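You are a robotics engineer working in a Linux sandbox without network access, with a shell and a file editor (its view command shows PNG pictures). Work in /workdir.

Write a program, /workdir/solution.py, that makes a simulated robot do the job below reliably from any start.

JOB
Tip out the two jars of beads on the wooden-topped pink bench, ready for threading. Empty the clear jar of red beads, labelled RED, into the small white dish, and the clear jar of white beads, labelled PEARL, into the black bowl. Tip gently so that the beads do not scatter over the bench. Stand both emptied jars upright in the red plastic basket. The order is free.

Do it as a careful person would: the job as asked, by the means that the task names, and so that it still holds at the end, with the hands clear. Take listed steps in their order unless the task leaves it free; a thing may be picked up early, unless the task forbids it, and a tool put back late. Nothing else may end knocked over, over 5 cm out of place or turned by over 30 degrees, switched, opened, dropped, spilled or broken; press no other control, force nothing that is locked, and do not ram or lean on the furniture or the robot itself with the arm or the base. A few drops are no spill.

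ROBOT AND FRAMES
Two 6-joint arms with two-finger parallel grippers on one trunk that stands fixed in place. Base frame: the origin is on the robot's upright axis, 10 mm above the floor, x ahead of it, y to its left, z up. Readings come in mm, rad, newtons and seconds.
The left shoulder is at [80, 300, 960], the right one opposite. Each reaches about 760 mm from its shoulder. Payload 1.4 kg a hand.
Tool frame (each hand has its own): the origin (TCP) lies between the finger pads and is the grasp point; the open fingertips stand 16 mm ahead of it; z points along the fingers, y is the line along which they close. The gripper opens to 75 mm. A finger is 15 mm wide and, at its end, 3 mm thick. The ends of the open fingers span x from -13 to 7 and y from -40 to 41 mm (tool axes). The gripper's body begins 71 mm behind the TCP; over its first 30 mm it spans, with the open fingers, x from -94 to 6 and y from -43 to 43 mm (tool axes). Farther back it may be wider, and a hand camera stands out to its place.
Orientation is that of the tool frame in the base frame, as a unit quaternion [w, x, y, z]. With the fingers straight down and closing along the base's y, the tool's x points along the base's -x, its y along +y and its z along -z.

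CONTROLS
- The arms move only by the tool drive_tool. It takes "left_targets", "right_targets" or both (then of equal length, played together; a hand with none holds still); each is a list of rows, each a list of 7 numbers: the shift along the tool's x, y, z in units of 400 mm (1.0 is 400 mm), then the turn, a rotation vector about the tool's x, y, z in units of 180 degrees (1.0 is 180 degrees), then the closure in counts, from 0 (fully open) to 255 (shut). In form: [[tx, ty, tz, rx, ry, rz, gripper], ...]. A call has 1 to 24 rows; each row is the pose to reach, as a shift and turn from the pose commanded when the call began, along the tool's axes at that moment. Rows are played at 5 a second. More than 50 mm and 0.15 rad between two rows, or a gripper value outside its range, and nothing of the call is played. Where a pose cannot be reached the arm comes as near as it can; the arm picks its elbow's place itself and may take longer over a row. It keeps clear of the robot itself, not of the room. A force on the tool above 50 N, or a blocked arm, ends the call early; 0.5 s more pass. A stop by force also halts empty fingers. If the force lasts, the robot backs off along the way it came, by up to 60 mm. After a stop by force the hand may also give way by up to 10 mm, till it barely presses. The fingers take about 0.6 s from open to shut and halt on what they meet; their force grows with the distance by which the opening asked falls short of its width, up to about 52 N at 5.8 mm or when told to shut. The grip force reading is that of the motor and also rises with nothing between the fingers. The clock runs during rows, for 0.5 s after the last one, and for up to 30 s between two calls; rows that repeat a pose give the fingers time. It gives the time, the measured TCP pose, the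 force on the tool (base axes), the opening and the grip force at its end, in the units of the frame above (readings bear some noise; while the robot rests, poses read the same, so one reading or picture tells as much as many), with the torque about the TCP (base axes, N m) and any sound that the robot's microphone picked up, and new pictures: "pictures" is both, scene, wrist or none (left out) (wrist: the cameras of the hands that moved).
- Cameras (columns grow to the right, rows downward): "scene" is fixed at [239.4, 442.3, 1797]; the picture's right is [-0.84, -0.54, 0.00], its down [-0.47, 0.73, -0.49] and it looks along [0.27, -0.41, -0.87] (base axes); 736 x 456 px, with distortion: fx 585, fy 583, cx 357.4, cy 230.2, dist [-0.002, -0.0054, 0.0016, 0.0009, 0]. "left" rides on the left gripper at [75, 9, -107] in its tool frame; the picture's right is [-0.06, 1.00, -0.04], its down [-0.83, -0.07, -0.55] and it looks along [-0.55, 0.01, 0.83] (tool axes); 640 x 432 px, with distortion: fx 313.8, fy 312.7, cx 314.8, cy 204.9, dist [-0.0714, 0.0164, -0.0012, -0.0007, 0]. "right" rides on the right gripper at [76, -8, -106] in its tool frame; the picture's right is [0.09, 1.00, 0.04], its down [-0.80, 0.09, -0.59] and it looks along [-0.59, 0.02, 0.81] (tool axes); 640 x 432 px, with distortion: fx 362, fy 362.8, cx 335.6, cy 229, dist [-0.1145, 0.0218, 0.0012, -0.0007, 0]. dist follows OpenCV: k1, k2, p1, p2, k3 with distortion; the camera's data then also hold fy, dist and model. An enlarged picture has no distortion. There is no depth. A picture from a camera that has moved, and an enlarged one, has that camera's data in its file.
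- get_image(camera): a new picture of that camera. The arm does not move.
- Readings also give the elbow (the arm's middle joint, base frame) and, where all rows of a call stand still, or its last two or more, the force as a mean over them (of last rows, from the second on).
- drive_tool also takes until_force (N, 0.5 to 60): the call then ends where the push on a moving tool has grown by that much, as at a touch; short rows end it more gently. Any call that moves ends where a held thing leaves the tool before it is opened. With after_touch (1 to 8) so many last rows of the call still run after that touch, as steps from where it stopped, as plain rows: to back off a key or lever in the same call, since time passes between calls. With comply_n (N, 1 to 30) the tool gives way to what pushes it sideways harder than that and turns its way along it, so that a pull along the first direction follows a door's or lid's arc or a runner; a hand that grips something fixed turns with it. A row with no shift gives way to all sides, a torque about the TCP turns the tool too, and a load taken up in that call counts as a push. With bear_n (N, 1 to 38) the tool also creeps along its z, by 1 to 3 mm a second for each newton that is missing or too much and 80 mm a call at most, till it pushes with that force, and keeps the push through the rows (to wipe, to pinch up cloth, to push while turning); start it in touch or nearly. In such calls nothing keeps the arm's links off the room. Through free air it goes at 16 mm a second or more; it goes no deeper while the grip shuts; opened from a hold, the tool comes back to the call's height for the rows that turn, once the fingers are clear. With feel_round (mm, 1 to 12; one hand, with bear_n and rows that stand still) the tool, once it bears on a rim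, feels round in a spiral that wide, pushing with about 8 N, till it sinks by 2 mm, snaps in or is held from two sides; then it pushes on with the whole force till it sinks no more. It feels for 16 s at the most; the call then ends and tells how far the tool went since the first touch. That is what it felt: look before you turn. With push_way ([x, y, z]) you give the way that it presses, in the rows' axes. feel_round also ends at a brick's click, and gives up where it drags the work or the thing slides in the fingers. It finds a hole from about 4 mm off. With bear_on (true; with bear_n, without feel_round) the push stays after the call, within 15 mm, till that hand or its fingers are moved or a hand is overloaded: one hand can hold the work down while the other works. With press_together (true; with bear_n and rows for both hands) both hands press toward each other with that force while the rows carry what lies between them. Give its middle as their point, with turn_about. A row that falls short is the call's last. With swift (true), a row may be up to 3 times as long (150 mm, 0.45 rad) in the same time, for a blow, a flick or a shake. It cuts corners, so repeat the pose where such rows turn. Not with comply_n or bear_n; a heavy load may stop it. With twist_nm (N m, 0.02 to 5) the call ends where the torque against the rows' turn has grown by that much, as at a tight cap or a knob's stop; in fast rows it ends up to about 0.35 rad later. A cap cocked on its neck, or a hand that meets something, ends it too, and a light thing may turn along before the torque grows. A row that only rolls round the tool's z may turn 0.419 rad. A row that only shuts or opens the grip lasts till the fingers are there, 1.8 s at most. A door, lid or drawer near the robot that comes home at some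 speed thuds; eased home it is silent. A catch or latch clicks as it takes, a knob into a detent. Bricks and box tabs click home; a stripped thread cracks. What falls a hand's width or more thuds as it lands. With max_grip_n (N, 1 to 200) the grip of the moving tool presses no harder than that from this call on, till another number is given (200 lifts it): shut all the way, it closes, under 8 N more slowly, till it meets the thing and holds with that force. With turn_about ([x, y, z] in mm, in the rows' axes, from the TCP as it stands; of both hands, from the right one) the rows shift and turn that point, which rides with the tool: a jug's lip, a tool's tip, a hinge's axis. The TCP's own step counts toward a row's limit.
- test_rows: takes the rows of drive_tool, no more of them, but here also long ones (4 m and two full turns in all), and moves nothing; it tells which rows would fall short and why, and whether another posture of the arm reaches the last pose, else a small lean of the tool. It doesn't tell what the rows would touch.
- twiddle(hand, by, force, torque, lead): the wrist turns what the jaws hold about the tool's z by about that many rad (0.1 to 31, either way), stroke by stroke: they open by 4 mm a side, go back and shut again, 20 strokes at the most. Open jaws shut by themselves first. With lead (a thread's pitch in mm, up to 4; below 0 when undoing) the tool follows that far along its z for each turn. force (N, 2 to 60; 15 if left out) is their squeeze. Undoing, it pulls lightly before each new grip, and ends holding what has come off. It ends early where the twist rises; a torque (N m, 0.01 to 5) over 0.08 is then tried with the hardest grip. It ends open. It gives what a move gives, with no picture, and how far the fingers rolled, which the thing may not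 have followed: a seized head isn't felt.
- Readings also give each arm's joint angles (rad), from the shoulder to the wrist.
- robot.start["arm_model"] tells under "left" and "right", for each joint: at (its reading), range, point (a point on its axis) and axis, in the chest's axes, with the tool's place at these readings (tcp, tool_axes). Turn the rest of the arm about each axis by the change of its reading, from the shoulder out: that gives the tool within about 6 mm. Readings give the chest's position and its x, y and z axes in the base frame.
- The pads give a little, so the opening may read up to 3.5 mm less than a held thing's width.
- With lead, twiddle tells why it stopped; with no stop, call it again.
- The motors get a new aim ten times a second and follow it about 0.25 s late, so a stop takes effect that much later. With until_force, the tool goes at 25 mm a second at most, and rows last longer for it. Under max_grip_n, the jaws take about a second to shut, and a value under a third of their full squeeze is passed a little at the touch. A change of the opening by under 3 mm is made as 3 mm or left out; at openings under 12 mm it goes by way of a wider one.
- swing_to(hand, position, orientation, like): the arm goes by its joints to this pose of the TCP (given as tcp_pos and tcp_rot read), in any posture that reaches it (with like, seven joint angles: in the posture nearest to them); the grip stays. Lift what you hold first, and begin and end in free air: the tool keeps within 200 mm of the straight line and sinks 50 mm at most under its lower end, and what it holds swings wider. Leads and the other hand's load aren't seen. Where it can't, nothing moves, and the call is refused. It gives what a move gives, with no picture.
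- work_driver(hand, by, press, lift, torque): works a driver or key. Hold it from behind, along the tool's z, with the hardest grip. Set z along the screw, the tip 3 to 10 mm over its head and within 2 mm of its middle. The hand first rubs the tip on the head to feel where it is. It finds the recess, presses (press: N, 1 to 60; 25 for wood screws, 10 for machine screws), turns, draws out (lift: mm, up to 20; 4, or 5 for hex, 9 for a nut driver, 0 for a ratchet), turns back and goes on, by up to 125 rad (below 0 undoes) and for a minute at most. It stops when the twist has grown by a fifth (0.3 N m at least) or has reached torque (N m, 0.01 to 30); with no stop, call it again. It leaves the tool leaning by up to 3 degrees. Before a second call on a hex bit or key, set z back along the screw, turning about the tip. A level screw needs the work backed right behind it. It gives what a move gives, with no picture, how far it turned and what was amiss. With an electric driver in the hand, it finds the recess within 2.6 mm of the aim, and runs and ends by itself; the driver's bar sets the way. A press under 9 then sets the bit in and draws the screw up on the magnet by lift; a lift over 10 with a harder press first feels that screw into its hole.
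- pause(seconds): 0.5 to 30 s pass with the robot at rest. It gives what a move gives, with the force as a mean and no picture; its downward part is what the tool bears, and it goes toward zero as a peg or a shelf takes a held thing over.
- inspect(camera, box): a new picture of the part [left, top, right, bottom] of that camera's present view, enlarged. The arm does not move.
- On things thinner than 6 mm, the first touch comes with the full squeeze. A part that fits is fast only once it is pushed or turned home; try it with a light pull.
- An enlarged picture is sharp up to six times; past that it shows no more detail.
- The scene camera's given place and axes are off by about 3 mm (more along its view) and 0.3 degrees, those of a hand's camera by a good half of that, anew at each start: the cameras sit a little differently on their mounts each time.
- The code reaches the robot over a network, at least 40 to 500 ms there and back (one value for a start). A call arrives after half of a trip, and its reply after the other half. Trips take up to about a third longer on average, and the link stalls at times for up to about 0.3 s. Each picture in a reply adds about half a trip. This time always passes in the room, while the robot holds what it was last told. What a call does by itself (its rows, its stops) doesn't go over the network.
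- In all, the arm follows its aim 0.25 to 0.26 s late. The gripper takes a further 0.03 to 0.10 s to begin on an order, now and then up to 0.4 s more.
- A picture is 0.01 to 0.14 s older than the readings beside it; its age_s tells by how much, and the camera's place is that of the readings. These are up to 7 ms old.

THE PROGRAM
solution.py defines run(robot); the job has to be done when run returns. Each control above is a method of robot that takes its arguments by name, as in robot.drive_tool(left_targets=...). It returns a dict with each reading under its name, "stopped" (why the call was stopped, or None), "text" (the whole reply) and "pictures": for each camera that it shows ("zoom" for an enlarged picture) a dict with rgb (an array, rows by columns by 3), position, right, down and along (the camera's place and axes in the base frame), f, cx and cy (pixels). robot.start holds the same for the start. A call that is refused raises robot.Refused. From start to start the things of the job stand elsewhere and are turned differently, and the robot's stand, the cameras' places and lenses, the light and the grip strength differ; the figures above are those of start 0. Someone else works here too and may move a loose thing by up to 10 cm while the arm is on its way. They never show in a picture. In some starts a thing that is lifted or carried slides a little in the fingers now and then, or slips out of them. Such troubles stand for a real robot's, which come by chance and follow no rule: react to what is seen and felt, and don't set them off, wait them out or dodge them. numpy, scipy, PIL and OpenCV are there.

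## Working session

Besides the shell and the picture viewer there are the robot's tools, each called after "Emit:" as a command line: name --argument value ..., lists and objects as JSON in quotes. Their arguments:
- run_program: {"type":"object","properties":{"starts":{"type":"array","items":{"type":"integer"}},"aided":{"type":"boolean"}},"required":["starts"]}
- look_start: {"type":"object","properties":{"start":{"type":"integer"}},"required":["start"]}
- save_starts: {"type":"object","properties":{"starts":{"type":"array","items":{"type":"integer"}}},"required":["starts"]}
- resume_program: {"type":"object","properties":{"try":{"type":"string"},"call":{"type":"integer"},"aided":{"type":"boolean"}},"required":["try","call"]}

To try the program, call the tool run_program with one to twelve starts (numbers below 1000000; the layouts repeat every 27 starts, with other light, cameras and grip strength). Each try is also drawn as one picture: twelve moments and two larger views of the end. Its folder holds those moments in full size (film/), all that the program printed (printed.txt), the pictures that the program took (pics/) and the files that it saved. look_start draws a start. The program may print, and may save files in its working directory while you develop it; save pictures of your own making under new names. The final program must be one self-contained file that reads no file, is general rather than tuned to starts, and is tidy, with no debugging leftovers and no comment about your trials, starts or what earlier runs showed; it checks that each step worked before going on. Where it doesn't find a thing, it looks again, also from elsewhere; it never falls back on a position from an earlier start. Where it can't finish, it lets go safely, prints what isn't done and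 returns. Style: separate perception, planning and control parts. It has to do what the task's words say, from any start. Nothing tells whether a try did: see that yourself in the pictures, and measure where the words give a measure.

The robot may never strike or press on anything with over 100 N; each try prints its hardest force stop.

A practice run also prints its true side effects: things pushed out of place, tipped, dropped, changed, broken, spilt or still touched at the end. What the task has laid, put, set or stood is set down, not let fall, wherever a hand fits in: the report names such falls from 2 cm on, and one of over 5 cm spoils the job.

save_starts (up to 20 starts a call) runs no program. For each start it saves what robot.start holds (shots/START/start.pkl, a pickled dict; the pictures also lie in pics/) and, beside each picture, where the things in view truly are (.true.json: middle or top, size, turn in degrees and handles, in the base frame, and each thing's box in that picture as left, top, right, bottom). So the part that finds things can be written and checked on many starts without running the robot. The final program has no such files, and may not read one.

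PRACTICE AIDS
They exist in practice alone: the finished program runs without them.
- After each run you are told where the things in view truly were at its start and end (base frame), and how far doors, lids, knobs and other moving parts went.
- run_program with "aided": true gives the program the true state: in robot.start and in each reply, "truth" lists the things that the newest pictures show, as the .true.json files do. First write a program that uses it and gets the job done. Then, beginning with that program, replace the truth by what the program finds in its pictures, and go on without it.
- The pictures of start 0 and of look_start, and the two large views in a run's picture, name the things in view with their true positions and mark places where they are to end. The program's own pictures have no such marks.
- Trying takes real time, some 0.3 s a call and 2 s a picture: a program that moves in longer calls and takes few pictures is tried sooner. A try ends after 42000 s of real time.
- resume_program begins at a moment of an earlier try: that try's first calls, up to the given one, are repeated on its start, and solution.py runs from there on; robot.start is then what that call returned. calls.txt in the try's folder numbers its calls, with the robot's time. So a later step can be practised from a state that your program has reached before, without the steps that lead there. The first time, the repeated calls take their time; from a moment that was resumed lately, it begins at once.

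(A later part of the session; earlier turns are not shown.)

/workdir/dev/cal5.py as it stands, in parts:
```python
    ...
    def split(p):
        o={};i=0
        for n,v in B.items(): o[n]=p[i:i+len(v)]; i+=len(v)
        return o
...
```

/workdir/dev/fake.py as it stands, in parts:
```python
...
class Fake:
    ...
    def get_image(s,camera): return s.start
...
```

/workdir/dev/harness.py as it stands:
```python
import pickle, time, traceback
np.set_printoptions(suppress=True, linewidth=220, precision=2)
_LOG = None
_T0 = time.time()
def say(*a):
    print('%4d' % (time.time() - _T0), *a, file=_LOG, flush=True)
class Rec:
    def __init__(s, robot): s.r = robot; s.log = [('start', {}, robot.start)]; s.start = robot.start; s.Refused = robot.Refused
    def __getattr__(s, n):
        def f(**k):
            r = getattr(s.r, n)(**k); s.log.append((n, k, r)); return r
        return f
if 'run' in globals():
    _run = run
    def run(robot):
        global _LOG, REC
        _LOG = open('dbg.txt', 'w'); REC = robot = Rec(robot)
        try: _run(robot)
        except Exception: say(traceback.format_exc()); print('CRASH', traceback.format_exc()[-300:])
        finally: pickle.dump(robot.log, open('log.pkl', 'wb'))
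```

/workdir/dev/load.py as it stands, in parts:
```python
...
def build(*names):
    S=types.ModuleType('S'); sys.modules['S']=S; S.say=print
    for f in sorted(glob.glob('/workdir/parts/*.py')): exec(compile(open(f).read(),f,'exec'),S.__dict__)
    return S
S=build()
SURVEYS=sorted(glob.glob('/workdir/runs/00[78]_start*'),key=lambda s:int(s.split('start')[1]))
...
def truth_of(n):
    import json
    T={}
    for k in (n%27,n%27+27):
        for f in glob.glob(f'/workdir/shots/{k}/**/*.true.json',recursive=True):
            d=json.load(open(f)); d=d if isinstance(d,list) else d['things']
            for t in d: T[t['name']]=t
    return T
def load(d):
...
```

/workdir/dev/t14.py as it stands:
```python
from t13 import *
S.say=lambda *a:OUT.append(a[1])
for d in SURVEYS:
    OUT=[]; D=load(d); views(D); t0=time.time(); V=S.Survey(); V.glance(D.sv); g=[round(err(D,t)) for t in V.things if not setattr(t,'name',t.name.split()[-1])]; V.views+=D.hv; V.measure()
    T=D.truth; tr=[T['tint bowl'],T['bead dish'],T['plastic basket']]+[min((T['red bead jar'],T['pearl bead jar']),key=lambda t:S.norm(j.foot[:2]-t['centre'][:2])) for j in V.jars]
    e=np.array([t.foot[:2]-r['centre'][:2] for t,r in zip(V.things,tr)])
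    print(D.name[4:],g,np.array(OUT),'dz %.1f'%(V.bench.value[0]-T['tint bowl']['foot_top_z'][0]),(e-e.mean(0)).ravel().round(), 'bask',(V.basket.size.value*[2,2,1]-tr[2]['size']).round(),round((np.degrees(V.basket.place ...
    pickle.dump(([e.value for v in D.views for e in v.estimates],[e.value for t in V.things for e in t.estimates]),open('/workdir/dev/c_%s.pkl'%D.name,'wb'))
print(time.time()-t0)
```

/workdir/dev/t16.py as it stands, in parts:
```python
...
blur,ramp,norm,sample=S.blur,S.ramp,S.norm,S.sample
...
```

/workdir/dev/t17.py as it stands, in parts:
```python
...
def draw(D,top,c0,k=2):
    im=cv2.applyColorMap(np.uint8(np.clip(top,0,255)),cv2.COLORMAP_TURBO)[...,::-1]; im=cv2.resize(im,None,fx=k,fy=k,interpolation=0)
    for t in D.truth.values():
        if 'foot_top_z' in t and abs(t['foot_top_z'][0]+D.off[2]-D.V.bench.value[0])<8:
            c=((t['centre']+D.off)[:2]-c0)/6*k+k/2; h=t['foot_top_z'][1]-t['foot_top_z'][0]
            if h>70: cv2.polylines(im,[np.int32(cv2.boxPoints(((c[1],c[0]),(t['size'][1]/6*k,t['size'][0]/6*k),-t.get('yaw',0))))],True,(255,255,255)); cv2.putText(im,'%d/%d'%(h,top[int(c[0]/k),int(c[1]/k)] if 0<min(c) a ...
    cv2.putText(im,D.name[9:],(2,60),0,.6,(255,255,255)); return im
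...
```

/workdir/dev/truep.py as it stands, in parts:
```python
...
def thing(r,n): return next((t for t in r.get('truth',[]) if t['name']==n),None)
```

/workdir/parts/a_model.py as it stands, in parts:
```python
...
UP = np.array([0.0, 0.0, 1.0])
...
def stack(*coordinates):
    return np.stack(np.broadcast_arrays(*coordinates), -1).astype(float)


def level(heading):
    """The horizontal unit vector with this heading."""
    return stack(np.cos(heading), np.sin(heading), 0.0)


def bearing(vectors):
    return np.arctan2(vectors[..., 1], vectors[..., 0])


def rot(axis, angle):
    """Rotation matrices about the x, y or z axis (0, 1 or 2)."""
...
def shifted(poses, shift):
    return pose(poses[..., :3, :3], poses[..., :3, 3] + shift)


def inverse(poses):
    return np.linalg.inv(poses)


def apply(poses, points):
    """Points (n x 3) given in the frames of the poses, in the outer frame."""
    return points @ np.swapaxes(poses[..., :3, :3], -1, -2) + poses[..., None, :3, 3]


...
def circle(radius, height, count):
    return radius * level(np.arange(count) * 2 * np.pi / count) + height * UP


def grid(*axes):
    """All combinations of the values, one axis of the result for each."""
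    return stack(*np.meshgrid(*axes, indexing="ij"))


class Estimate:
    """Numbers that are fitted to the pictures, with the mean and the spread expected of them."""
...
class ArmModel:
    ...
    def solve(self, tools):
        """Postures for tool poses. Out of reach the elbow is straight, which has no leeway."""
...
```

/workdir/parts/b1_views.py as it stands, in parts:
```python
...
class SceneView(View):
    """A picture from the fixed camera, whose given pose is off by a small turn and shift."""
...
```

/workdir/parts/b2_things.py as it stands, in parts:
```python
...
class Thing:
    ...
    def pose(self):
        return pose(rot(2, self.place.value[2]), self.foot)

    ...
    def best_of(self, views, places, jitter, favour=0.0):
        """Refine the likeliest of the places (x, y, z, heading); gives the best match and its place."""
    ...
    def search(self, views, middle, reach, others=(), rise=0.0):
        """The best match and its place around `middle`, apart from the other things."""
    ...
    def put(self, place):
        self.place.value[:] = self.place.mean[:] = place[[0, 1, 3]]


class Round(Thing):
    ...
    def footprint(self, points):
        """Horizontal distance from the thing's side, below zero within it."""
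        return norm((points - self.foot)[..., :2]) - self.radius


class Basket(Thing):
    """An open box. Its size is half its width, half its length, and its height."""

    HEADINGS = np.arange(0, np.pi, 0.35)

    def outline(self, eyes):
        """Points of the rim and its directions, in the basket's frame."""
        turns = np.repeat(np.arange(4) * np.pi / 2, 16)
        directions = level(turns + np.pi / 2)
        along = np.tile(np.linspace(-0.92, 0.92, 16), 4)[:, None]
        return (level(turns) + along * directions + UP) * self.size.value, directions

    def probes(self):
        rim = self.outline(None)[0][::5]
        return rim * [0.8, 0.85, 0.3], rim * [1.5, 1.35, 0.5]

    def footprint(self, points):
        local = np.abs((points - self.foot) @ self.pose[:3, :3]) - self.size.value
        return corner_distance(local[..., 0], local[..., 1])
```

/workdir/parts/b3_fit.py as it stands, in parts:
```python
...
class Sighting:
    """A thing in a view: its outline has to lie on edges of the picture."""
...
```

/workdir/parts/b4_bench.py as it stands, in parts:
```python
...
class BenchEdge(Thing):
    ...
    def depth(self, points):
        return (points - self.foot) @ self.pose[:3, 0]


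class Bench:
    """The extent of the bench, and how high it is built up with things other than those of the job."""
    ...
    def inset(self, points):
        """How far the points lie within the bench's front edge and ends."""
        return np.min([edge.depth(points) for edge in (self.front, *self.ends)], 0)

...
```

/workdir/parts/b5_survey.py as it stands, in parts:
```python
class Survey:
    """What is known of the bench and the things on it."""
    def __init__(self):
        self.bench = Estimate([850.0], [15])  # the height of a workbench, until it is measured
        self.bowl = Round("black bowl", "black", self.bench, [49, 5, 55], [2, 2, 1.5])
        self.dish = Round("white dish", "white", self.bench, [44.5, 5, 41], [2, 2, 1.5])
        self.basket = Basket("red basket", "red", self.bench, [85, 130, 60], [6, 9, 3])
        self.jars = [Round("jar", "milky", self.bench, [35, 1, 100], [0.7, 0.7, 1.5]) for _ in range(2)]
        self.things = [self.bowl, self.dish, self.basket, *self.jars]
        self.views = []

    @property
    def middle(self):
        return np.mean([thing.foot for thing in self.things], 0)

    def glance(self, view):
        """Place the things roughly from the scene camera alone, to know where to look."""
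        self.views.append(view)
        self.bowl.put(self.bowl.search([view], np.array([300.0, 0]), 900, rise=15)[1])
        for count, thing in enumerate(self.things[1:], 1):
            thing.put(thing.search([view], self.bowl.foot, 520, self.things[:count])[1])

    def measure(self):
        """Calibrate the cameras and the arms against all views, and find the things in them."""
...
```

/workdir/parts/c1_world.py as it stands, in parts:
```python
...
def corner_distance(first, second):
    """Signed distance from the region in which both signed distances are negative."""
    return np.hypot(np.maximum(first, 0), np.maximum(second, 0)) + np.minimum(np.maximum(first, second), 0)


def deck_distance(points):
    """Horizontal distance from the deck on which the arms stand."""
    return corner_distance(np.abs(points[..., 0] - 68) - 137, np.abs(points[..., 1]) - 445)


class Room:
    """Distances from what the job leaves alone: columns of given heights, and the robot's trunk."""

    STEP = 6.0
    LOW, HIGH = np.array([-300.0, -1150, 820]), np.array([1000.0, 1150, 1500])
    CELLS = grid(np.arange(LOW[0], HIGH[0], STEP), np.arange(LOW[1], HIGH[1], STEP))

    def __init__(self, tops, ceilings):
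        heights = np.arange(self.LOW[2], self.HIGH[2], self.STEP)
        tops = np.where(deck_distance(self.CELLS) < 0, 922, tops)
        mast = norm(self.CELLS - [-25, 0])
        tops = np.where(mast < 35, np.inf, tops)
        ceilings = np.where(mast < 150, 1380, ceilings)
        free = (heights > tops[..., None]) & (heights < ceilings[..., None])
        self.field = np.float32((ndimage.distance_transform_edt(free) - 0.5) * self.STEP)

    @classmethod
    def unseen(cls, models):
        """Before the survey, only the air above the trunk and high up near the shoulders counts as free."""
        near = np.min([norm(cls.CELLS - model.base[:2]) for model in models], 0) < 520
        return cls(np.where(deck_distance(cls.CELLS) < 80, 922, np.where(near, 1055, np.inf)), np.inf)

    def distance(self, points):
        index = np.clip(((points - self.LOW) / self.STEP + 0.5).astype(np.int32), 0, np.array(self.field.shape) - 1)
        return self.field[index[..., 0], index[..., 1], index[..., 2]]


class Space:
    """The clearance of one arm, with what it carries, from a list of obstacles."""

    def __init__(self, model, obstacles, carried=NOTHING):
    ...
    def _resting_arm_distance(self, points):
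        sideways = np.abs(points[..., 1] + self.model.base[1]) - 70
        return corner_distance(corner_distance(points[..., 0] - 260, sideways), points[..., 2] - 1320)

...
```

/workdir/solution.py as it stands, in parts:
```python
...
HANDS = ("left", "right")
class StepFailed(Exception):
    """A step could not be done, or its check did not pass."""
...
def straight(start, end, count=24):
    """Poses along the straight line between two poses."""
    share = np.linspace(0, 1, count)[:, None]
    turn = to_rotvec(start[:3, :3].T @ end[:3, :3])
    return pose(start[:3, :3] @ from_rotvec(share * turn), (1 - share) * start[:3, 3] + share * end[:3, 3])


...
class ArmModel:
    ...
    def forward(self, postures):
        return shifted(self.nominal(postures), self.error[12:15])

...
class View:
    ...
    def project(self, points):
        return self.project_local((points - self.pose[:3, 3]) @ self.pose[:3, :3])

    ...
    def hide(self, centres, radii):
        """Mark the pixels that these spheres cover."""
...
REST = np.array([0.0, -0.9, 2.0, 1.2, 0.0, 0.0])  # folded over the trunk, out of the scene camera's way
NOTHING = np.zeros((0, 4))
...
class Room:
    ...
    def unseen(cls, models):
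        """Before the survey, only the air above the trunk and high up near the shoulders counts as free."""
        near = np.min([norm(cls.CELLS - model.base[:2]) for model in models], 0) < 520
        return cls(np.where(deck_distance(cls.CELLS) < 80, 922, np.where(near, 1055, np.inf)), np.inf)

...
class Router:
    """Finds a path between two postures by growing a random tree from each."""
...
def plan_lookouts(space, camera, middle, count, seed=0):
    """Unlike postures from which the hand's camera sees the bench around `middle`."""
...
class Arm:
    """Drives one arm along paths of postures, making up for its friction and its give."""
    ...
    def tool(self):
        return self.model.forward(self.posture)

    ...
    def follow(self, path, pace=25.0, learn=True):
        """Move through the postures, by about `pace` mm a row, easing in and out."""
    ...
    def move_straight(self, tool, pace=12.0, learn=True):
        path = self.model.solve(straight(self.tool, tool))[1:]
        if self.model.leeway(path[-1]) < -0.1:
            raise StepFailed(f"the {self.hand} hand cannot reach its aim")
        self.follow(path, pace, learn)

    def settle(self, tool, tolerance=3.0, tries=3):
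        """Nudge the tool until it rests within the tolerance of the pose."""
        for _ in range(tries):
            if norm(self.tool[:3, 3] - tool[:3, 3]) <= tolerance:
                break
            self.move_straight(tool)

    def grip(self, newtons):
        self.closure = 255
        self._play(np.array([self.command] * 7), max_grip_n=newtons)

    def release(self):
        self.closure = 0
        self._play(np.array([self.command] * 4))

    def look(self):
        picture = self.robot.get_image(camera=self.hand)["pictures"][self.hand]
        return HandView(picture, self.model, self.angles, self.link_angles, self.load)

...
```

View /workdir/dev/v.png

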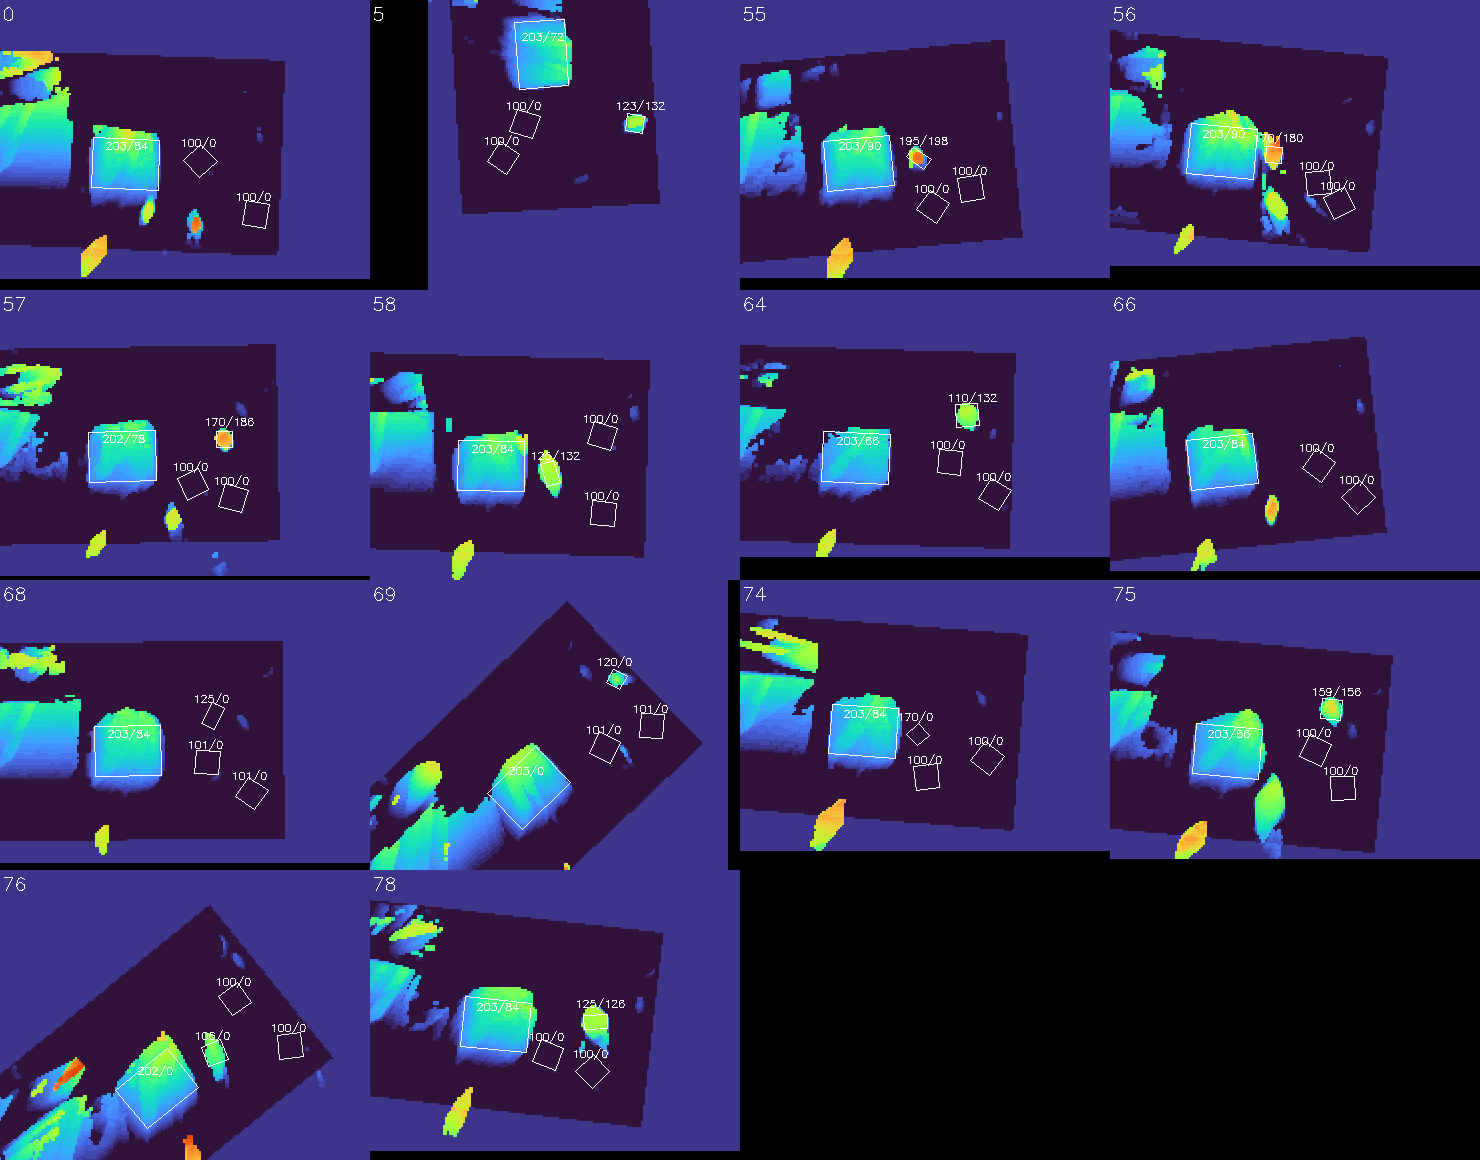

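```bash
cd /workdir && python3 - <<'E'
s=open('/workdir/parts/b2_things.py').read()
s=s.replace('''        return norm((points - self.foot)[..., :2]) - self.radius
''','''        return norm((points - self.foot)[..., :2]) - self.radius

    def distance(self, points):
        return corner_distance(self.footprint(points), points[..., 2] - self.foot[2] - self.height)

    def spheres(self, grasp):
        """Spheres (x, y, z, radius) that cover the thing, in the frame of a tool that holds it so."""
        centres = np.r_[circle(self.radius - 16, 14, 6), circle(self.radius - 16, self.height - 14, 6),
                        [UP * self.height / 2]]
        return np.c_[apply(inverse(grasp), centres), [20] * 12 + [self.radius + 5]]
''')
s+='''
    def distance(self, points):
        return corner_distance(np.abs(self.footprint(points) + 3) - 3, points[..., 2] - self.foot[2] - self.height)
'''
open('/workdir/parts/b2_things.py','w').write(s)
s=open('/workdir/parts/c1_world.py').read()
s=s.replace("points[..., 2] - 1320)","points[..., 2] - 1350)")
s=s.replace('''    def distance(self, points):
        index = np.clip''','''    @classmethod
    def surveyed(cls, models, bench, things):
        """The bench as mapped. Away from the work, where thin things could go unseen, it counts as built up."""
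        cells = bench.cells
        corners = [thing.foot for thing in things] + [model.origin for model in models]
        between = np.min([segment_distance(cells, *pair) for pair in combinations(corners, 2)], 0) < 110
        beside = np.min([thing.footprint(cells) for thing in things], 0) < 250
        on_bench, from_wall = bench.inset(cells) > 0, bench.back.depth(cells)
        mapped = between | (beside & ~(on_bench & (from_wall < 260))) | (deck_distance(cells) < 80)
        tops = bench.height + np.where(mapped, bench.clutter, bench.TALLEST)
        return cls(np.where(from_wall < 5, np.inf, tops), np.where(from_wall < 175, bench.height + 270, np.inf))

    def distance(self, points):
        index = np.clip''')
s=s.replace('''def deck_distance(points):''','''def segment_distance(points, start, end):
    """Horizontal distance from the line segment between two points."""
    offset, line = (points - start)[..., :2], (end - start)[..., :2]
    share = np.clip((offset * line).sum(-1) / np.maximum(norm(line), 1e-6) ** 2, 0, 1)
    return norm(offset - share[..., None] * line)


def deck_distance(points):''')
open('/workdir/parts/c1_world.py','w').write(s)
E
cat > parts/c2_plan.py <<'E'


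def side_grasp(pitch, height, short):
    """The tool's pose in the jar's frame: pitched down, at a height, and short of the jar's axis."""
    return pose(rot(1, np.pi / 2 + pitch), stack(-short, 0, height))


def pour_poses(jar, vessel, heading, spin, tilts):
    """Poses of a jar that tips toward the heading, its lip just above the vessel and short of its middle."""
    axes = rot(2, heading) @ rot(1, tilts)
    height = vessel.height + 12 + jar.height * np.maximum(np.cos(tilts), 0)
    lip = vessel.foot - 0.33 * vessel.radius * level(heading) + height[..., None] * UP
    return pose(axes @ rot(2, spin), lip - axes @ [jar.radius, 0, jar.height])


@dataclass
class Step:
    """What one hand is to do next with a jar, and the risk of all that is then left to do with it."""
    action: str         # pick, pour, set down or stow
    hand: str
    risk: float
    grasp: np.ndarray
    target: np.ndarray  # the jar's pose; for a pour, its heading and spin


class Planner:
    """Weighs the ways to get one jar emptied and into the basket, with regrasps on the bench if need be."""

    # Pitch, height and shortfall: firm grasps, and fingertip pinches that draw a far jar nearer.
    GRASPS = side_grasp(*np.array([*product(np.r_[15:41:5] * DEG, (66, 76, 86), [0]),
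                                   *product(np.r_[12:22:3] * DEG, [88], (10, 17, 23, 29))]).T)
    # Shifts of the tool in the jar's frame: where the open hand comes from, and where it lifts the jar to.
    BENCH_MOVES = np.array([[-55.0, 0, 15], [-15, 0, 25]])
    BASKET_MOVES = np.array([[-45.0, 0, 45], [-5, 0, 80]])
    TILTS = np.arange(45, 126, 10) * DEG
    REGRASP_RISK = 0.15

    def __init__(self, models, room, survey, jar, vessel):
        """`vessel` is None for a jar that is empty already."""
        self.models, self.room, self.survey, self.jar, self.vessel = models, room, survey, jar, vessel
        self.others = [thing for thing in survey.things if thing is not jar]

    @staticmethod
    def is_pinch(grasps):
        return grasps[..., 0, 3] < -9

    def _risk(self, model, tools):
        """The risk of paths of tool poses, from their least clearance and least leeway."""
        postures = model.solve(tools)
        leeway = model.leeway(postures).min(-1)
        usable = leeway > 0.03
        clearance = Space(model, [self.room, *self.others]).clearance(postures[usable]).min(-1)
        risk = np.full(leeway.shape, np.inf)
        risk[usable] = np.exp((4 - clearance) / 7) + 0.2 * np.exp(-leeway[usable] / 0.07)
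        return risk

    def _stances(self, model, grasps, feet, moves):
        """Risks and jar poses for taking or leaving the jar: by foot, heading and grasp."""
        headings = bearing(feet - model.origin)[:, None] + np.arange(-72, 73, 12) * DEG
        jars = pose(rot(2, headings), feet[:, None])
        paths = shifted(grasps[:, None], np.r_[[np.zeros(3)], moves / 2, moves])
        askew = 0.02 * np.linspace(-1, 1, headings.shape[1])[:, None] ** 2
        return self._risk(model, jars[:, :, None, None] @ paths) + askew, jars

    def _pours(self, model, grasps):
        """Risks of the pours, by pour and grasp, and their headings and spins."""
        pours = grid(np.arange(0, 360, 12), np.arange(-36, 37, 18)).reshape(-1, 2) * DEG
        jars = pour_poses(self.jar, self.vessel, pours[:, :1], pours[:, 1:], self.TILTS)
        spheres = self.jar.spheres(np.eye(4))
        beside = Space(model, [self.room] + [thing for thing in self.others if thing is not self.vessel])
        clearance = (beside.distance(apply(jars, spheres[:, :3])) - spheres[:, 3]).min((1, 2))
        risk = self._risk(model, jars[:, None] @ grasps[:, None])
        risk += (np.exp(-clearance / 7) + 0.03 * pours[:, 1] ** 2)[:, None]
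        return risk + np.where(self.is_pinch(grasps), np.inf, ramp(grasps[:, 2, 3], 70, 100) * 0.08), pours

    def _stows(self, model, grasps):
        """Like _stances, for spots in the basket that lie over the bench and leave room for the other jar."""
        basket = self.survey.basket
        room = basket.size.value[:2] - self.jar.radius - 20
        spots = grid(np.linspace(-1, 1, 3) * room[0], np.linspace(-1, 1, 9) * room[1], [basket.FLOOR])
        feet = apply(basket.pose, spots.reshape(-1, 3))
        risk, jars = self._stances(model, grasps, feet, self.BASKET_MOVES)
        risk[self.survey.bench.inset(feet) < 20] = np.inf
        other, = (jar for jar in self.survey.jars if jar is not self.jar)
        if basket.footprint(other.foot) < 0:
            crowding = np.exp((self.jar.radius + 4 - other.footprint(feet)) / 7)
        else:
            in_way = segment_distance(feet[:, None, None], jars[..., :3, 3], (jars @ [-170, 0, 0, 1])[..., :3]) < 110
            crowding = np.where(in_way, 1, risk.min(2)).min((1, 2))
        return risk + crowding[:, None, None] + 0.3 * self.is_pinch(grasps), jars

    def _gap(self, feet):
        """The free room around a jar standing at these feet."""
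        bench = self.survey.bench
        bare = (bench.clutter < 6) & (bench.inset(bench.cells) > 0) & (bench.back.depth(bench.cells) > 0)
        spaces = np.float32(ndimage.distance_transform_edt(bare) * Room.STEP)
        gaps = [sample(spaces, (feet - Room.LOW)[..., 1::-1] / Room.STEP)]
        return np.min(gaps + [thing.footprint(feet) for thing in self.others], 0) - self.jar.radius

    def _free_spots(self):
        offsets = np.arange(-9, 10) * 45.0
        feet = self.jar.foot + grid(offsets, offsets, [0]).reshape(-1, 3)
        return feet[(self._gap(feet) > 15) & (self.room.distance(feet + 60 * UP) > 45)]

    def _best(self, feet, hand, held):
        """The best next step, if the jar may stand at these feet between grasps; the first is its own."""
        grasps = self.GRASPS if hand is None else np.r_[self.GRASPS, [held]]
        pinch = self.is_pinch(grasps)
        stances, stands = map(np.array, zip(*(self._stances(m, grasps, feet, self.BENCH_MOVES) for m in self.models)))
        stows, spots = map(np.array, zip(*(self._stows(model, grasps) for model in self.models)))
        drawn = (norm(feet - feet[0]) < 150) & (self._gap(np.linspace(feet[0], feet, 6)[1:]).min(0) > 8)
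        taking = stances.min(2) + np.where(pinch, (grasps[:, 0, 3] / 40) ** 4, 0)  # by arm, foot and grasp
        taking[:, 1:, pinch] = np.inf
        leaving = stances.min(2) + self.REGRASP_RISK + np.where(pinch & ~drawn[:, None], np.inf, 0)
        leaving += norm(feet - feet[0])[:, None] / 10000

        def with_regrasps(direct):
            holding = direct
            for _ in range(3):
                detours = leaving + (taking + holding[:, None]).min((0, 2))[:, None]
                holding = np.minimum(direct, detours.min(1))
            return holding, detours

        direct = stows.min((1, 2))
        if self.vessel:
            pours, ways = map(np.array, zip(*(self._pours(model, grasps) for model in self.models)))
            direct = pours.min(1) + with_regrasps(direct)[0]
        holding, detours = with_regrasps(direct)
        if hand is None:
            total = taking[:, 0] + holding
            arm, grasp = np.unravel_index(total.argmin(), total.shape)
            self.why = taking[arm, 0, grasp]  #dbg
            return Step("pick", self.models[arm].hand, total.min(), grasps[grasp],
                        stands[arm, 0, stances[arm, 0, :, grasp].argmin()])
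        arm = [model.hand for model in self.models].index(hand)
        if holding[arm, -1] < direct[arm, -1]:
            foot = detours[arm, :, -1].argmin()
            action, target = "set down", stands[arm, foot, stances[arm, foot, :, -1].argmin()]
        elif self.vessel:
            action, target = "pour", ways[arm, pours[arm, :, -1].argmin()]
        else:
            action, target = "stow", spots[arm].reshape(-1, 4, 4)[stows[arm, ..., -1].argmin()]
        return Step(action, hand, holding[arm, -1], held, target)

    def next_step(self, hand=None, held=None):
        """The best next step for a jar that stands on the bench, or that a hand holds with this grasp."""
        step = self._best(self.jar.foot[None], hand, held)
        if step.risk > self.REGRASP_RISK:
            step = self._best(np.r_[[self.jar.foot], self._free_spots()], hand, held)
        return step
E
python3 - <<'E'
s=open('/workdir/parts/b2_things.py').read()
s=s.replace("    HEADINGS = np.arange(0, np.pi, 0.35)\n","    HEADINGS = np.arange(0, np.pi, 0.35)\n    FLOOR = 4.0\n")
open('/workdir/parts/b2_things.py','w').write(s)
s=open('/workdir/parts/b5_survey.py').read()
s=s.replace("self.bench","self.top")
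open('/workdir/parts/b5_survey.py','w').write(s)
E
sed -i 's/V\.bench\.value/V.top.value/g' dev/t14.py dev/t17.py
cat > dev/t19.py <<'E'
from load import *
DEG=S.DEG
def world(n):
    V,b,models=pickle.load(open('/workdir/dev/w_%s.pkl'%n,'rb')); V.bench=b; T=truth_of(n)
    V.jars.sort(key=lambda j:S.norm(j.foot[:2]-T['red bead jar']['centre'][:2])); ms=[m for m in models.values() if S.norm((V.middle-m.origin)[:2])<800]
    return V,ms,S.Room.surveyed(list(models.values()),b,V.things)
def desc(s,m):
    g=s.grasp; d='%s %s %.2f'%(s.action,s.hand[0],s.risk)
    if s.action=='pick': d+=' p%.0f h%.0f s%.0f'%(np.degrees(np.arcsin(-g[2,2])),g[2,3],-g[0,3])
    if s.action=='pour': return d+' az%.0f sp%.0f'%tuple(s.target/DEG)
    r=s.target[:3,3]-m.origin; return d+' r%.0f y%.0f'%(S.norm(r[:2]),(S.bearing(s.target[:3,0])-S.bearing(r))/DEG)+(' @%.0f,%.0f'%tuple(s.target[:2,3]) if s.action=='set down' else '')
def sim(V,ms,room):
    todo=list(zip(V.jars,(V.dish,V.bowl)))
    while todo:
        jar,ves=min(todo,key=lambda t:S.Planner(ms,room,V,*t).next_step().risk) if len(todo)>1 else todo[0]; todo.remove((jar,ves)); hand=held=None; out=[ves.name[-4:]]
        for k in range(9):
            s=S.Planner(ms,room,V,jar,ves).next_step(hand,held); out.append(desc(s,[m for m in ms if m.hand==s.hand][0]))
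            if s.risk==np.inf: break
            if s.action=='pick': hand,held=s.hand,s.grasp
            elif s.action=='pour': ves=None
            else:
                hand=held=None; jar.place.value[:2]=s.target[:2,3]
                if s.action=='stow': break
        print('   ',' | '.join(out))
if __name__=='__main__':
    for n in map(int,sys.argv[1:] or [d.split('start')[-1] for d in SURVEYS]):
        t=time.time(); print(n); sim(*world(n))
    print(time.time()-t)
E
cd dev && time python3 t19.py
```

```text
0
    dish | pick l 0.15 p25 h76 s0 r642 y-12 | pour l 0.14 az240 sp0 | stow l 0.06 r607 y-12
    bowl | pick l 0.40 p15 h86 s0 r749 y0 | pour l 0.28 az240 sp18 | stow l 0.11 r682 y12
5
    dish | pick r 0.30 p20 h86 s0 r612 y-12 | pour r 0.27 az60 sp-18 | stow r 0.10 r341 y60
    bowl | pick r 0.40 p20 h86 s0 r712 y0 | pour r 0.31 az216 sp18 | stow r 0.07 r323 y36
55
    bowl | pick l 0.39 p20 h76 s0 r694 y-12 | pour l 0.23 az264 sp18 | stow l 0.08 r553 y-12
    dish | pick l 1.00 p15 h88 s29 r769 y-12 | set down l 0.55 r707 y-12 @742,204 | pick l 0.24 p20 h86 s0 r707 y-12 | pour l 0.21 az72 sp-18 | stow l 0.03 r457 y-12
56
    bowl | pick l 1.46 p15 h86 s0 r716 y-24 | pour l 0.82 az264 sp36 | stow l 0.08 r479 y0
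    dish | pick l 1.05 p18 h88 s29 r767 y-12 | set down l 0.63 r674 y-36 @721,269 | pick l 0.43 p25 h76 s0 r674 y-36 | pour l 0.41 az84 sp-18 | set down l 0.22 r478 y24 @496,134 | pick r 0.02 p35 h86 s0 r621 y-24 | stow r 0.01 r375 y24
57
    bowl | pick r 0.39 p20 h86 s0 r726 y-12 | pour r 0.31 az132 sp-18 | stow r 0.04 r384 y12
    dish | pick l 0.73 p20 h86 s0 r734 y0 | pour l 0.36 az60 sp-18 | stow l 0.07 r569 y12
58
    dish | pick l 0.23 p25 h76 s0 r504 y-60 | pour l 0.18 az96 sp0 | stow l 0.04 r528 y-24
    bowl | pick l 0.46 p20 h86 s0 r737 y0 | pour l 0.32 az240 sp18 | stow l 0.07 r565 y0
64
    bowl | pick r 1.09 p21 h88 s17 r740 y12 | set down r 0.92 r621 y24 @625,-68 | pick r 0.61 p20 h86 s0 r621 y36 | pour r 0.46 az120 sp-18 | stow r 0.04 r472 y0
    dish | pick l 1.29 p15 h88 s23 r767 y0 | set down l 1.01 r679 y-12 @722,157 | pick l 0.68 p25 h76 s0 r679 y-12 | pour l 0.66 az252 sp18 | set down l 0.47 r504 y-24 @542,157 | pick l 0.27 p40 h86 s0 r504 y-48 | set down l 0.26 r644 y12 @587,-68 | pick r 0.04 p40 h86 s0 r586 y-12 | stow r 0.01 r433 y24
66
    dish | pick l 0.17 p30 h66 s0 r641 y-36 | pour l 0.14 az72 sp0 | stow l 0.05 r549 y-24
    bowl | pick l 0.39 p20 h86 s0 r724 y0 | pour l 0.33 az252 sp18 | stow l 0.08 r461 y-12
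68
    dish | pick l 0.31 p30 h76 s0 r695 y12 | pour l 0.30 az72 sp0 | stow l 0.16 r664 y0
    bowl | pick l 0.90 p21 h88 s17 r746 y0 | set down l 0.82 r626 y-12 @659,104 | pick r 0.63 p20 h86 s0 r728 y12 | pour r 0.55 az132 sp-18 | stow r 0.13 r393 y-60
69
    dish | pick l 0.22 p25 h76 s0 r688 y0 | pour l 0.15 az180 sp0 | stow l 0.06 r320 y48
    bowl | pick l 0.50 p20 h86 s0 r595 y-36 | pour l 0.40 az168 sp-18 | stow l 0.04 r321 y-36
74
    bowl | pick l 1.10 p15 h86 s0 r676 y-0 | pour l 0.94 az252 sp36 | stow l 0.17 r635 y0
    dish | pick r 1.36 p12 h88 s23 r775 y-12 | set down r 0.77 r709 y-12 @687,-2 | pick l 0.24 p20 h86 s0 r689 y-24 | pour l 0.21 az60 sp-18 | stow l 0.03 r577 y-12
75
    dish | pick r 1.16 p35 h76 s0 r683 y12 | set down r 0.99 r523 y-24 @539,-107 | pick l 0.62 p20 h76 s0 r632 y48 | pour l 0.30 az252 sp18 | stow l 0.20 r696 y0
    bowl | pick l 1.34 p18 h88 s29 r769 y0 | set down l 0.89 r701 y-36 @697,19 | pick r 0.58 p20 h76 s0 r720 y24 | pour r 0.38 az132 sp-18 | stow r 0.17 r434 y-60
76
    bowl | pick l 0.29 p20 h76 s0 r527 y-48 | pour l 0.21 az276 sp18 | stow l 0.07 r576 y36
    dish | pick l 0.32 p20 h76 s0 r735 y0 | pour l 0.22 az108 sp-18 | stow l 0.07 r470 y0
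78
    bowl | pick r 0.71 p30 h86 s0 r666 y-24 | set down r 0.49 r511 y-24 @530,-87 | pick r 0.31 p20 h86 s0 r511 y-24 | pour r 0.28 az120 sp-18 | stow r 0.05 r353 y-60
    dish | pick r 13.81 p12 h88 s10 r756 y12 | set down r 6.89 r739 y0 @759,-43 | pick r 3.90 p15 h86 s0 r739 y0 | set down r 1.06 r514 y-12 @534,-88 | pick l 0.49 p20 h86 s0 r624 y36 | pour l 0.43 az240 sp18 | set down l 0.25 r624 y36 @534,-88 | pick r 0.04 p40 h86 s0 r514 y-36 | stow r 0.02 r348 y24
41.73010540008545
real	6m52.444s
user	6m48.604s
sys	0m3.968s
```

```bash
cd /workdir
cat > build.sh <<'E'
#!/bin/bash
cd /workdir
if [ "$1" = final ]; then cat parts/*.py | grep -v '#dbg$' > solution.py; else cat parts/*.py $1 dev/harness.py > solution.py; fi
python3 -m py_compile solution.py && wc -l solution.py
E
chmod +x build.sh
python3 - <<'E'
s=open('/workdir/parts/c2_plan.py').read()
a=s.index('def side_grasp'); b=s.index('def pour_poses'); g=s[a:b]; s=s[:a]+s[b:]
open('/workdir/parts/c2_plan.py','w').write(s)
s=open('/workdir/parts/b2_things.py').read()
s=s.replace('class Basket(Thing):',g+'''class HeldJar(Round):
    """A jar between the fingers of a tool, where it can slide and pivot."""

    def __init__(self, jar, tool, grasp):
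        super().__init__(jar.name, jar.colour, jar.base, jar.size.value, np.zeros(3))
        self.tool = tool
        self.seat = Estimate([np.arcsin(-grasp[2, 2]), grasp[2, 3], -grasp[0, 3]], [0.1, 8, 8])

    @property
    def estimates(self):
        return [self.seat]

    @property
    def grasp(self):
        return side_grasp(*self.seat.value)

    @property
    def pose(self):
        return self.tool @ inverse(self.grasp)


class Basket(Thing):''')
open('/workdir/parts/b2_things.py','w').write(s)
s=open('/workdir/parts/b5_survey.py').read()
s=s.replace("        self.views = []\n","        self.views = []\n        self.bench = None\n")
s+='''        self.bench = Bench(self.views, self.things)
        self.jars.sort(key=self._redness, reverse=True)
        self.jars[0].name, self.jars[1].name = "RED jar", "PEARL jar"
        say([(t.name, t.foot, t.size.value) for t in self.things], [self._redness(j) for j in self.jars])  #dbg

    def _redness(self, jar):
        beads = jar.foot + np.r_[circle(24, 12, 12), circle(24, 25, 12)]
        tints = [sample(view.tint, view.project(beads))[:, 0] for view in self.views
                 if sample(view.clear, view.project(beads)).min() > 0.99]
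        return np.median(np.percentile(tints, 70, axis=1))

    def recheck(self, views, things):
        """Find those of the things anew that no longer stand where they stood; gives them."""
        moved = []
        for thing in things:
            stood = np.r_[thing.foot, thing.place.value[2]]
            staying, _ = thing.best_of(views, np.tile(stood, (10, 1)), [4, 4, 0, 0.01])
            say('  recheck', thing.name, round(staying, 2))  #dbg
            if staying < 0.45:
                match, place = thing.search(views, stood, 125, [other for other in things if other is not thing])
                say('     else', round(match, 2), place - stood)  #dbg
                if match > max(0.35, staying + 0.2):
                    thing.put(place)
                    Fit([thing.place]).run([Sighting(view, thing) for view in views], [3, 2, 1, 1])
                    moved.append(thing)
        return moved
'''
open('/workdir/parts/b5_survey.py','w').write(s)
E
cat > parts/e_job.py <<'E'


# ----------------------------------------------------------------------- job

class Outdated(StepFailed):
    """Things are no longer as they were when the step was planned."""


class Job:
    """Surveys the bench, then takes each jar through its steps."""

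    def __init__(self, robot):
        self.robot = robot
        self.arms = {hand: Arm(robot, hand) for hand in HANDS}
        self.models = [arm.model for arm in self.arms.values()]
        self.scene_error = Estimate(np.zeros(6), [0.3 * DEG] * 3 + [3, 3, 5])
        self.survey = Survey()
        self.room = Room.unseen(self.models)
        self.arm = None                 # the arm that is out of its rest
        self.held = self.grasp = None   # the jar in its hand, and the tool's pose in that jar's frame
        self.workers = []               # the models of the arms near enough to the work
        self.vessels = {}               # for each jar still to be stowed, where its beads are still to go

    # Looking

    @property
    def standing(self):
        return [thing for thing in self.survey.things if thing is not self.held]

    def _without_arms(self, view, arms):
        for arm in arms:
            centres, radii = arm.model.spheres(arm.posture, NOTHING)
            view.hide(centres, radii + 6)
        return view

    def scene_view(self):
        picture = self.robot.get_image(camera="scene")["pictures"]["scene"]
        picture['state'] = [a.posture for a in self.arms.values()], self.scene_error.value.copy()  #dbg
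        return self._without_arms(SceneView(picture, self.scene_error), self.arms.values())

    def hand_view(self):
        return self._without_arms(self.arm.look(), [arm for arm in self.arms.values() if arm is not self.arm])

    def look_around(self):
        """Check that the things still stand where they stood, and the jar sits as it sat; gives the hand's view."""
        views = [self.scene_view(), self.hand_view()]
        snap(self, views)  #dbg
        moved = self.survey.recheck(views, self.standing)
        if moved:
            self.room = Room.surveyed(self.models, self.survey.bench, self.survey.things)
            raise Outdated(f"the {moved[0].name} has been moved")
        return views[1]

    def survey_bench(self):
        for arm in self.arms.values():
            self.rise(arm)
        self.survey.glance(self.scene_view())
        self.workers = [model for model in self.models if norm((self.survey.middle - model.origin)[:2]) < 800]
        for seed in range(3):
            for model in self.workers:
                self.use(model.hand)
                lookouts = plan_lookouts(Space(model, [self.room]), self.hand_view(), self.survey.middle,
                                         13 - 3 * len(self.workers), seed)
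                for posture in lookouts:
                    self.arm.follow(self.route(posture), 33)
                    self.survey.views.append(self.hand_view())
            try:
                self.survey.measure()
                break
            except StepFailed:
                if seed == 2:
                    raise
        self.room = Room.surveyed(self.models, self.survey.bench, self.survey.things)
        self.vessels = dict(zip(self.survey.jars, (self.survey.dish, self.survey.bowl)))

    # Moving

    def rise(self, arm):
        """Lift a hand straight up from where it starts, and fold the arm."""
        start = arm.tool
        outward = rot(2, bearing(start[:3, 3] - arm.model.origin))
        half = pose(outward @ rot(1, 172 * DEG), np.r_[start[:2, 3], 990])
        high = pose(outward @ rot(1, 140 * DEG), np.r_[start[:2, 3], 1110])
        path = arm.model.solve(np.r_[straight(start, half), straight(half, high)])
        arm.follow(np.r_[path, Router(Space(arm.model, [self.room]), path[-1], REST).path()], 33)

    def use(self, hand):
        """Make this hand, or none, the one at work; the other one goes to its rest."""
        if self.arm and self.arm.hand != hand:
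            self.arm.follow(self.route(REST), 33)
        self.arm = self.arms.get(hand)

    def route(self, goal):
        obstacles = [self.room] + (self.standing if self.survey.bench else [])
        space = Space(self.arm.model, obstacles, self.held.spheres(self.grasp) if self.held else NOTHING)
        return Router(space, self.arm.posture, goal, self.grasp[2, :3] if self.held else None).path()

    def travel(self, tool):
        """Bring the tool to a pose, with a look around before the last stretch."""
        path = self.route(self.arm.model.solve(tool))
        path = np.concatenate([np.linspace(a, b, 20) for a, b in zip(path, path[1:])])
        far = np.flatnonzero(norm(self.arm.model.forward(path)[:, :3, 3] - tool[:3, 3]) > 110)
        if len(far):
            self.arm.follow(path[:far[-1] + 1])
            self.look_around()
            path = path[far[-1]:]
        self.arm.follow(path, 15)
        self.arm.settle(tool)

    # Steps

    def pick(self, jar, step):
        arm = self.arm
        away, lift = Planner.BENCH_MOVES
        self.travel(step.target @ shifted(step.grasp, away))
        for share in (0.55, 0):
            view = self.look_around() if share else self.hand_view()
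            before = jar.foot  #dbg
            Fit([jar.place]).run([Sighting(view, jar)], [6, 4, 3, 2, 1, 1])
            knuckle = (arm.tool @ [0, 0, -arm.model.tool[2], 1])[:3]
            stand = pose(rot(2, bearing(jar.foot - knuckle)), jar.foot)
            say('  servo', jar.foot - before, 'in tool', apply(inverse(arm.tool), jar.foot[None] + step.grasp[2, 3] * UP))  #dbg
            arm.move_straight(stand @ shifted(step.grasp, share * away), 6)
        arm.settle(stand @ step.grasp)
        snap(self, [self.hand_view()])  #dbg
        say('  at', (inverse(stand) @ arm.tool)[:3, 3], step.grasp[:3, 3])  #dbg
        arm.grip(25 if Planner.is_pinch(step.grasp) else 200)
        say('  grip', arm.opening)  #dbg
        if not -12 < arm.opening - 2 * jar.radius < 4:
            arm.release()
            arm.move_straight(stand @ shifted(step.grasp, away), 8)
            raise StepFailed(f"the fingers missed the {jar.name}")
        seat = inverse(stand) @ arm.tool
        self.held, self.grasp = jar, side_grasp(np.arcsin(-seat[2, 2]), seat[2, 3], -seat[0, 3])
        arm.load = 2.3 if self.vessels[jar] else 0.4
        arm.move_straight(stand @ shifted(self.grasp, lift), 6)
        snap(self, [self.hand_view()])  #dbg

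    def pour(self, jar, step):
        arm, vessel = self.arm, self.vessels[jar]
        tools = pour_poses(jar, vessel, *step.target, Planner.TILTS) @ self.grasp
        path = arm.model.solve(tools)
        self.travel(tools[0])
        self.look_around()
        arm.follow(path[:4], 12)
        arm.settle(tools[3])
        self.look_around()
        arm.follow(path[3:], 5)
        arm.load = 0.4
        self.robot.pause(seconds=1)
        snap(self, [self.scene_view(), self.hand_view()])  #dbg
        arm.follow(path[::-1], 15)
        snap(self, [self.scene_view(), self.hand_view()])  #dbg
        self.vessels[jar] = None

    def put_down(self, jar, step):
        arm = self.arm
        away, lift = Planner.BASKET_MOVES if step.action == "stow" else Planner.BENCH_MOVES
        above = step.target @ shifted(self.grasp, lift)
        if Planner.is_pinch(self.grasp) and step.action != "stow":
            arm.move_straight(above, 6)
        else:
            self.travel(above)
            self.look_around()
        arm.move_straight(step.target @ shifted(self.grasp, 10 * UP), 8)
        arm.load = 0.0
        arm.move_straight(step.target @ shifted(self.grasp, -4 * UP), 3, learn=False)
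        say('  down', (inverse(step.target) @ arm.tool - self.grasp)[:3, 3])  #dbg
        snap(self, [self.hand_view()])  #dbg
        stand = arm.tool @ inverse(self.grasp)
        arm.release()
        self.held = None
        jar.put(np.r_[stand[:3, 3], 0])
        jar.base = Estimate(step.target[2:3, 3], [0])
        arm.move_straight(shifted(arm.tool, rot(2, bearing(arm.tool[:3, 2])) @ away), 6)
        self.look_around()
        if step.action == "stow":
            del self.vessels[jar]

    def plan(self, jar):
        planner = Planner(self.workers, self.room, self.survey, jar, self.vessels[jar])
        return planner.next_step(self.arm.hand, self.grasp) if self.held else planner.next_step()

    def work(self):
        self.survey_bench()
        actions = {"pick": self.pick, "pour": self.pour, "set down": self.put_down, "stow": self.put_down}
        for _ in range(14):
            if not self.vessels:
                break
            steps = {jar: self.plan(jar) for jar in ([self.held] if self.held else self.vessels)}
            jar = min(steps, key=lambda jar: steps[jar].risk)
            say('STEP', len(REC.log), jar.name, describe(steps[jar], self.arms[steps[jar].hand].model))  #dbg
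            try:
                self.use(steps[jar].hand)
                actions[steps[jar].action](jar, steps[jar])
            except StepFailed as failure:
                say('FAILED', failure)  #dbg
        self.use(None)


def run(robot):
    Job(robot).work()
E
cat >> dev/harness.py <<'E'
_N = [0]
def snap(job, views):
    """Save the job's beliefs and the raw pictures of the latest views."""
    import copy
    pics = [(c, p, r.get('truth')) for n, k, r in REC.log[-len(views):] for c, p in r['pictures'].items()]
    d = dict(pics=pics, things=[(t.name, t.foot, t.place.value.copy(), t.size.value.copy()) for t in job.survey.things], held=job.held and job.held.name, grasp=job.grasp,
             hand=job.arm and job.arm.hand, postures={h: a.posture for h, a in job.arms.items()}, errors={h: a.model.error.copy() for h, a in job.arms.items()}, scene=job.scene_error.value.copy(), call=len(REC.log), where=[f.name for f in traceback.extract_stack()[-4:-1]])
    pickle.dump(d, open('snap%02d.pkl' % _N[0], 'wb')); say('  snap', _N[0], len(REC.log) - 1); _N[0] += 1
def describe(s, m):
    g = s.grasp; d = '%s %s %.2f' % (s.action, s.hand[0], s.risk) + ' p%.0f h%.0f s%.0f' % (np.degrees(np.arcsin(-g[2, 2])), g[2, 3], -g[0, 3])
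    if s.action == 'pour': return d + ' ' + str(s.target[:2] / DEG) + str(s.target[2:])
    r = s.target[:3, 3] - m.origin
    return d + ' r%.0f y%.0f' % (norm(r[:2]), (bearing(s.target[:3, 0]) - bearing(r)) / DEG) + ' @%.0f,%.0f' % tuple(s.target[:2, 3])
E
./build.sh
```

```text
1565 solution.py
```

Emit:
run_program --starts '[0]' --aided true

```text
start 0: the program ran to its end; ended at 264 s after 135 calls; force stops 0; side effects: none; picture: runs/009_start0/film.png
truly, at the start (base frame, mm): red bead jar middle [653.0, 28.0, 890.0], turned 134.0 degrees; bead dish middle [394.0, 139.0, 860.0], turned 30.0 degrees; narrow red basket top [458.0, -219.0, 844.0], turned 171.0 degrees; pearl bead jar middle [814.0, 195.0, 890.0], turned 171.0 degrees; tint bowl middle [504.0, 25.0, 868.0], turned 13.0 degrees; plastic basket middle [458.0, -219.0, 870.0], turned 171.0 degrees; lace roll middle [427.0, -470.0, 855.0], turned 131.0 degrees; bead spoon middle [618.0, 209.0, 847.0], turned -176.0 degrees; empty spool middle [375.0, -547.0, 870.0], turned 161.0 degrees; spool winder switch middle [615.0, -250.0, 892.0], slid to -0.0 (shut 0.0, open 2.0); empty spool middle [403.0, -618.0, 870.0], turned 178.0 degrees; lace bench second upper drawer middle [481.0, -398.0, 574.0], slid to 0.0 (shut 0.0, open 340.0); lace meter zero key middle [544.0, -585.0, 902.0], slid to -0.0 (shut 0.0, open 2.0); thread spool winder middle [662.0, -196.0, 942.0], turned -92.0 degrees; spool winder spindle middle [690.0, -247.0, 901.0], turned to -0.0 degrees (shut 0.0, open 360.0); card core middle [391.0, -688.0, 868.0], turned 178.0 degrees
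truly, at the end (base frame, mm): red bead jar middle [467.0, -165.0, 894.0], turned 110.0 degrees; bead dish middle [394.0, 139.0, 860.0], turned 30.0 degrees; narrow red basket top [458.0, -219.0, 844.0], turned 171.0 degrees; pearl bead jar middle [421.0, -303.0, 894.0], turned 131.0 degrees; tint bowl middle [504.0, 26.0, 868.0], turned 13.0 degrees; plastic basket middle [458.0, -219.0, 870.0], turned 171.0 degrees; lace roll middle [427.0, -470.0, 855.0], turned 131.0 degrees; empty spool middle [375.0, -547.0, 870.0], turned 161.0 degrees; empty spool middle [403.0, -618.0, 870.0], turned 178.0 degrees
truly, parts that move: spool winder switch slides from 0 (shut) to 2 (open) mm: -0 at the start, -0 to -0 on the way, -0 at the end; lace bench second upper drawer slides from 0 (shut) to 340 (open) mm: 0 at the start, 0 to 0 on the way, 0 at the end; lace meter zero key slides from 0 (shut) to 2 (open) mm: -0 at the start, -0 to -0 on the way, -0 at the end; spool winder spindle turns from 0 (shut) to 360 (open) degrees: -0 at the start, -0 to -0 on the way, -0 at the end; orange sequins drawer slides from 0 (shut) to 115 (open) mm: 0 at the start, 0 to 0 on the way, 0 at the end; white sequins drawer slides from 0 (shut) to 115 (open) mm: 0 at the start, 0 to 0 on the way, 0 at the end; black sequins drawer slides from 0 (shut) to 115 (open) mm: -0 at the start, -0 to -0 on the way, -0 at the end; gold sequins drawer slides from 0 (shut) to 115 (open) mm: 0 at the start, 0 to 0 on the way, 0 at the end
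```

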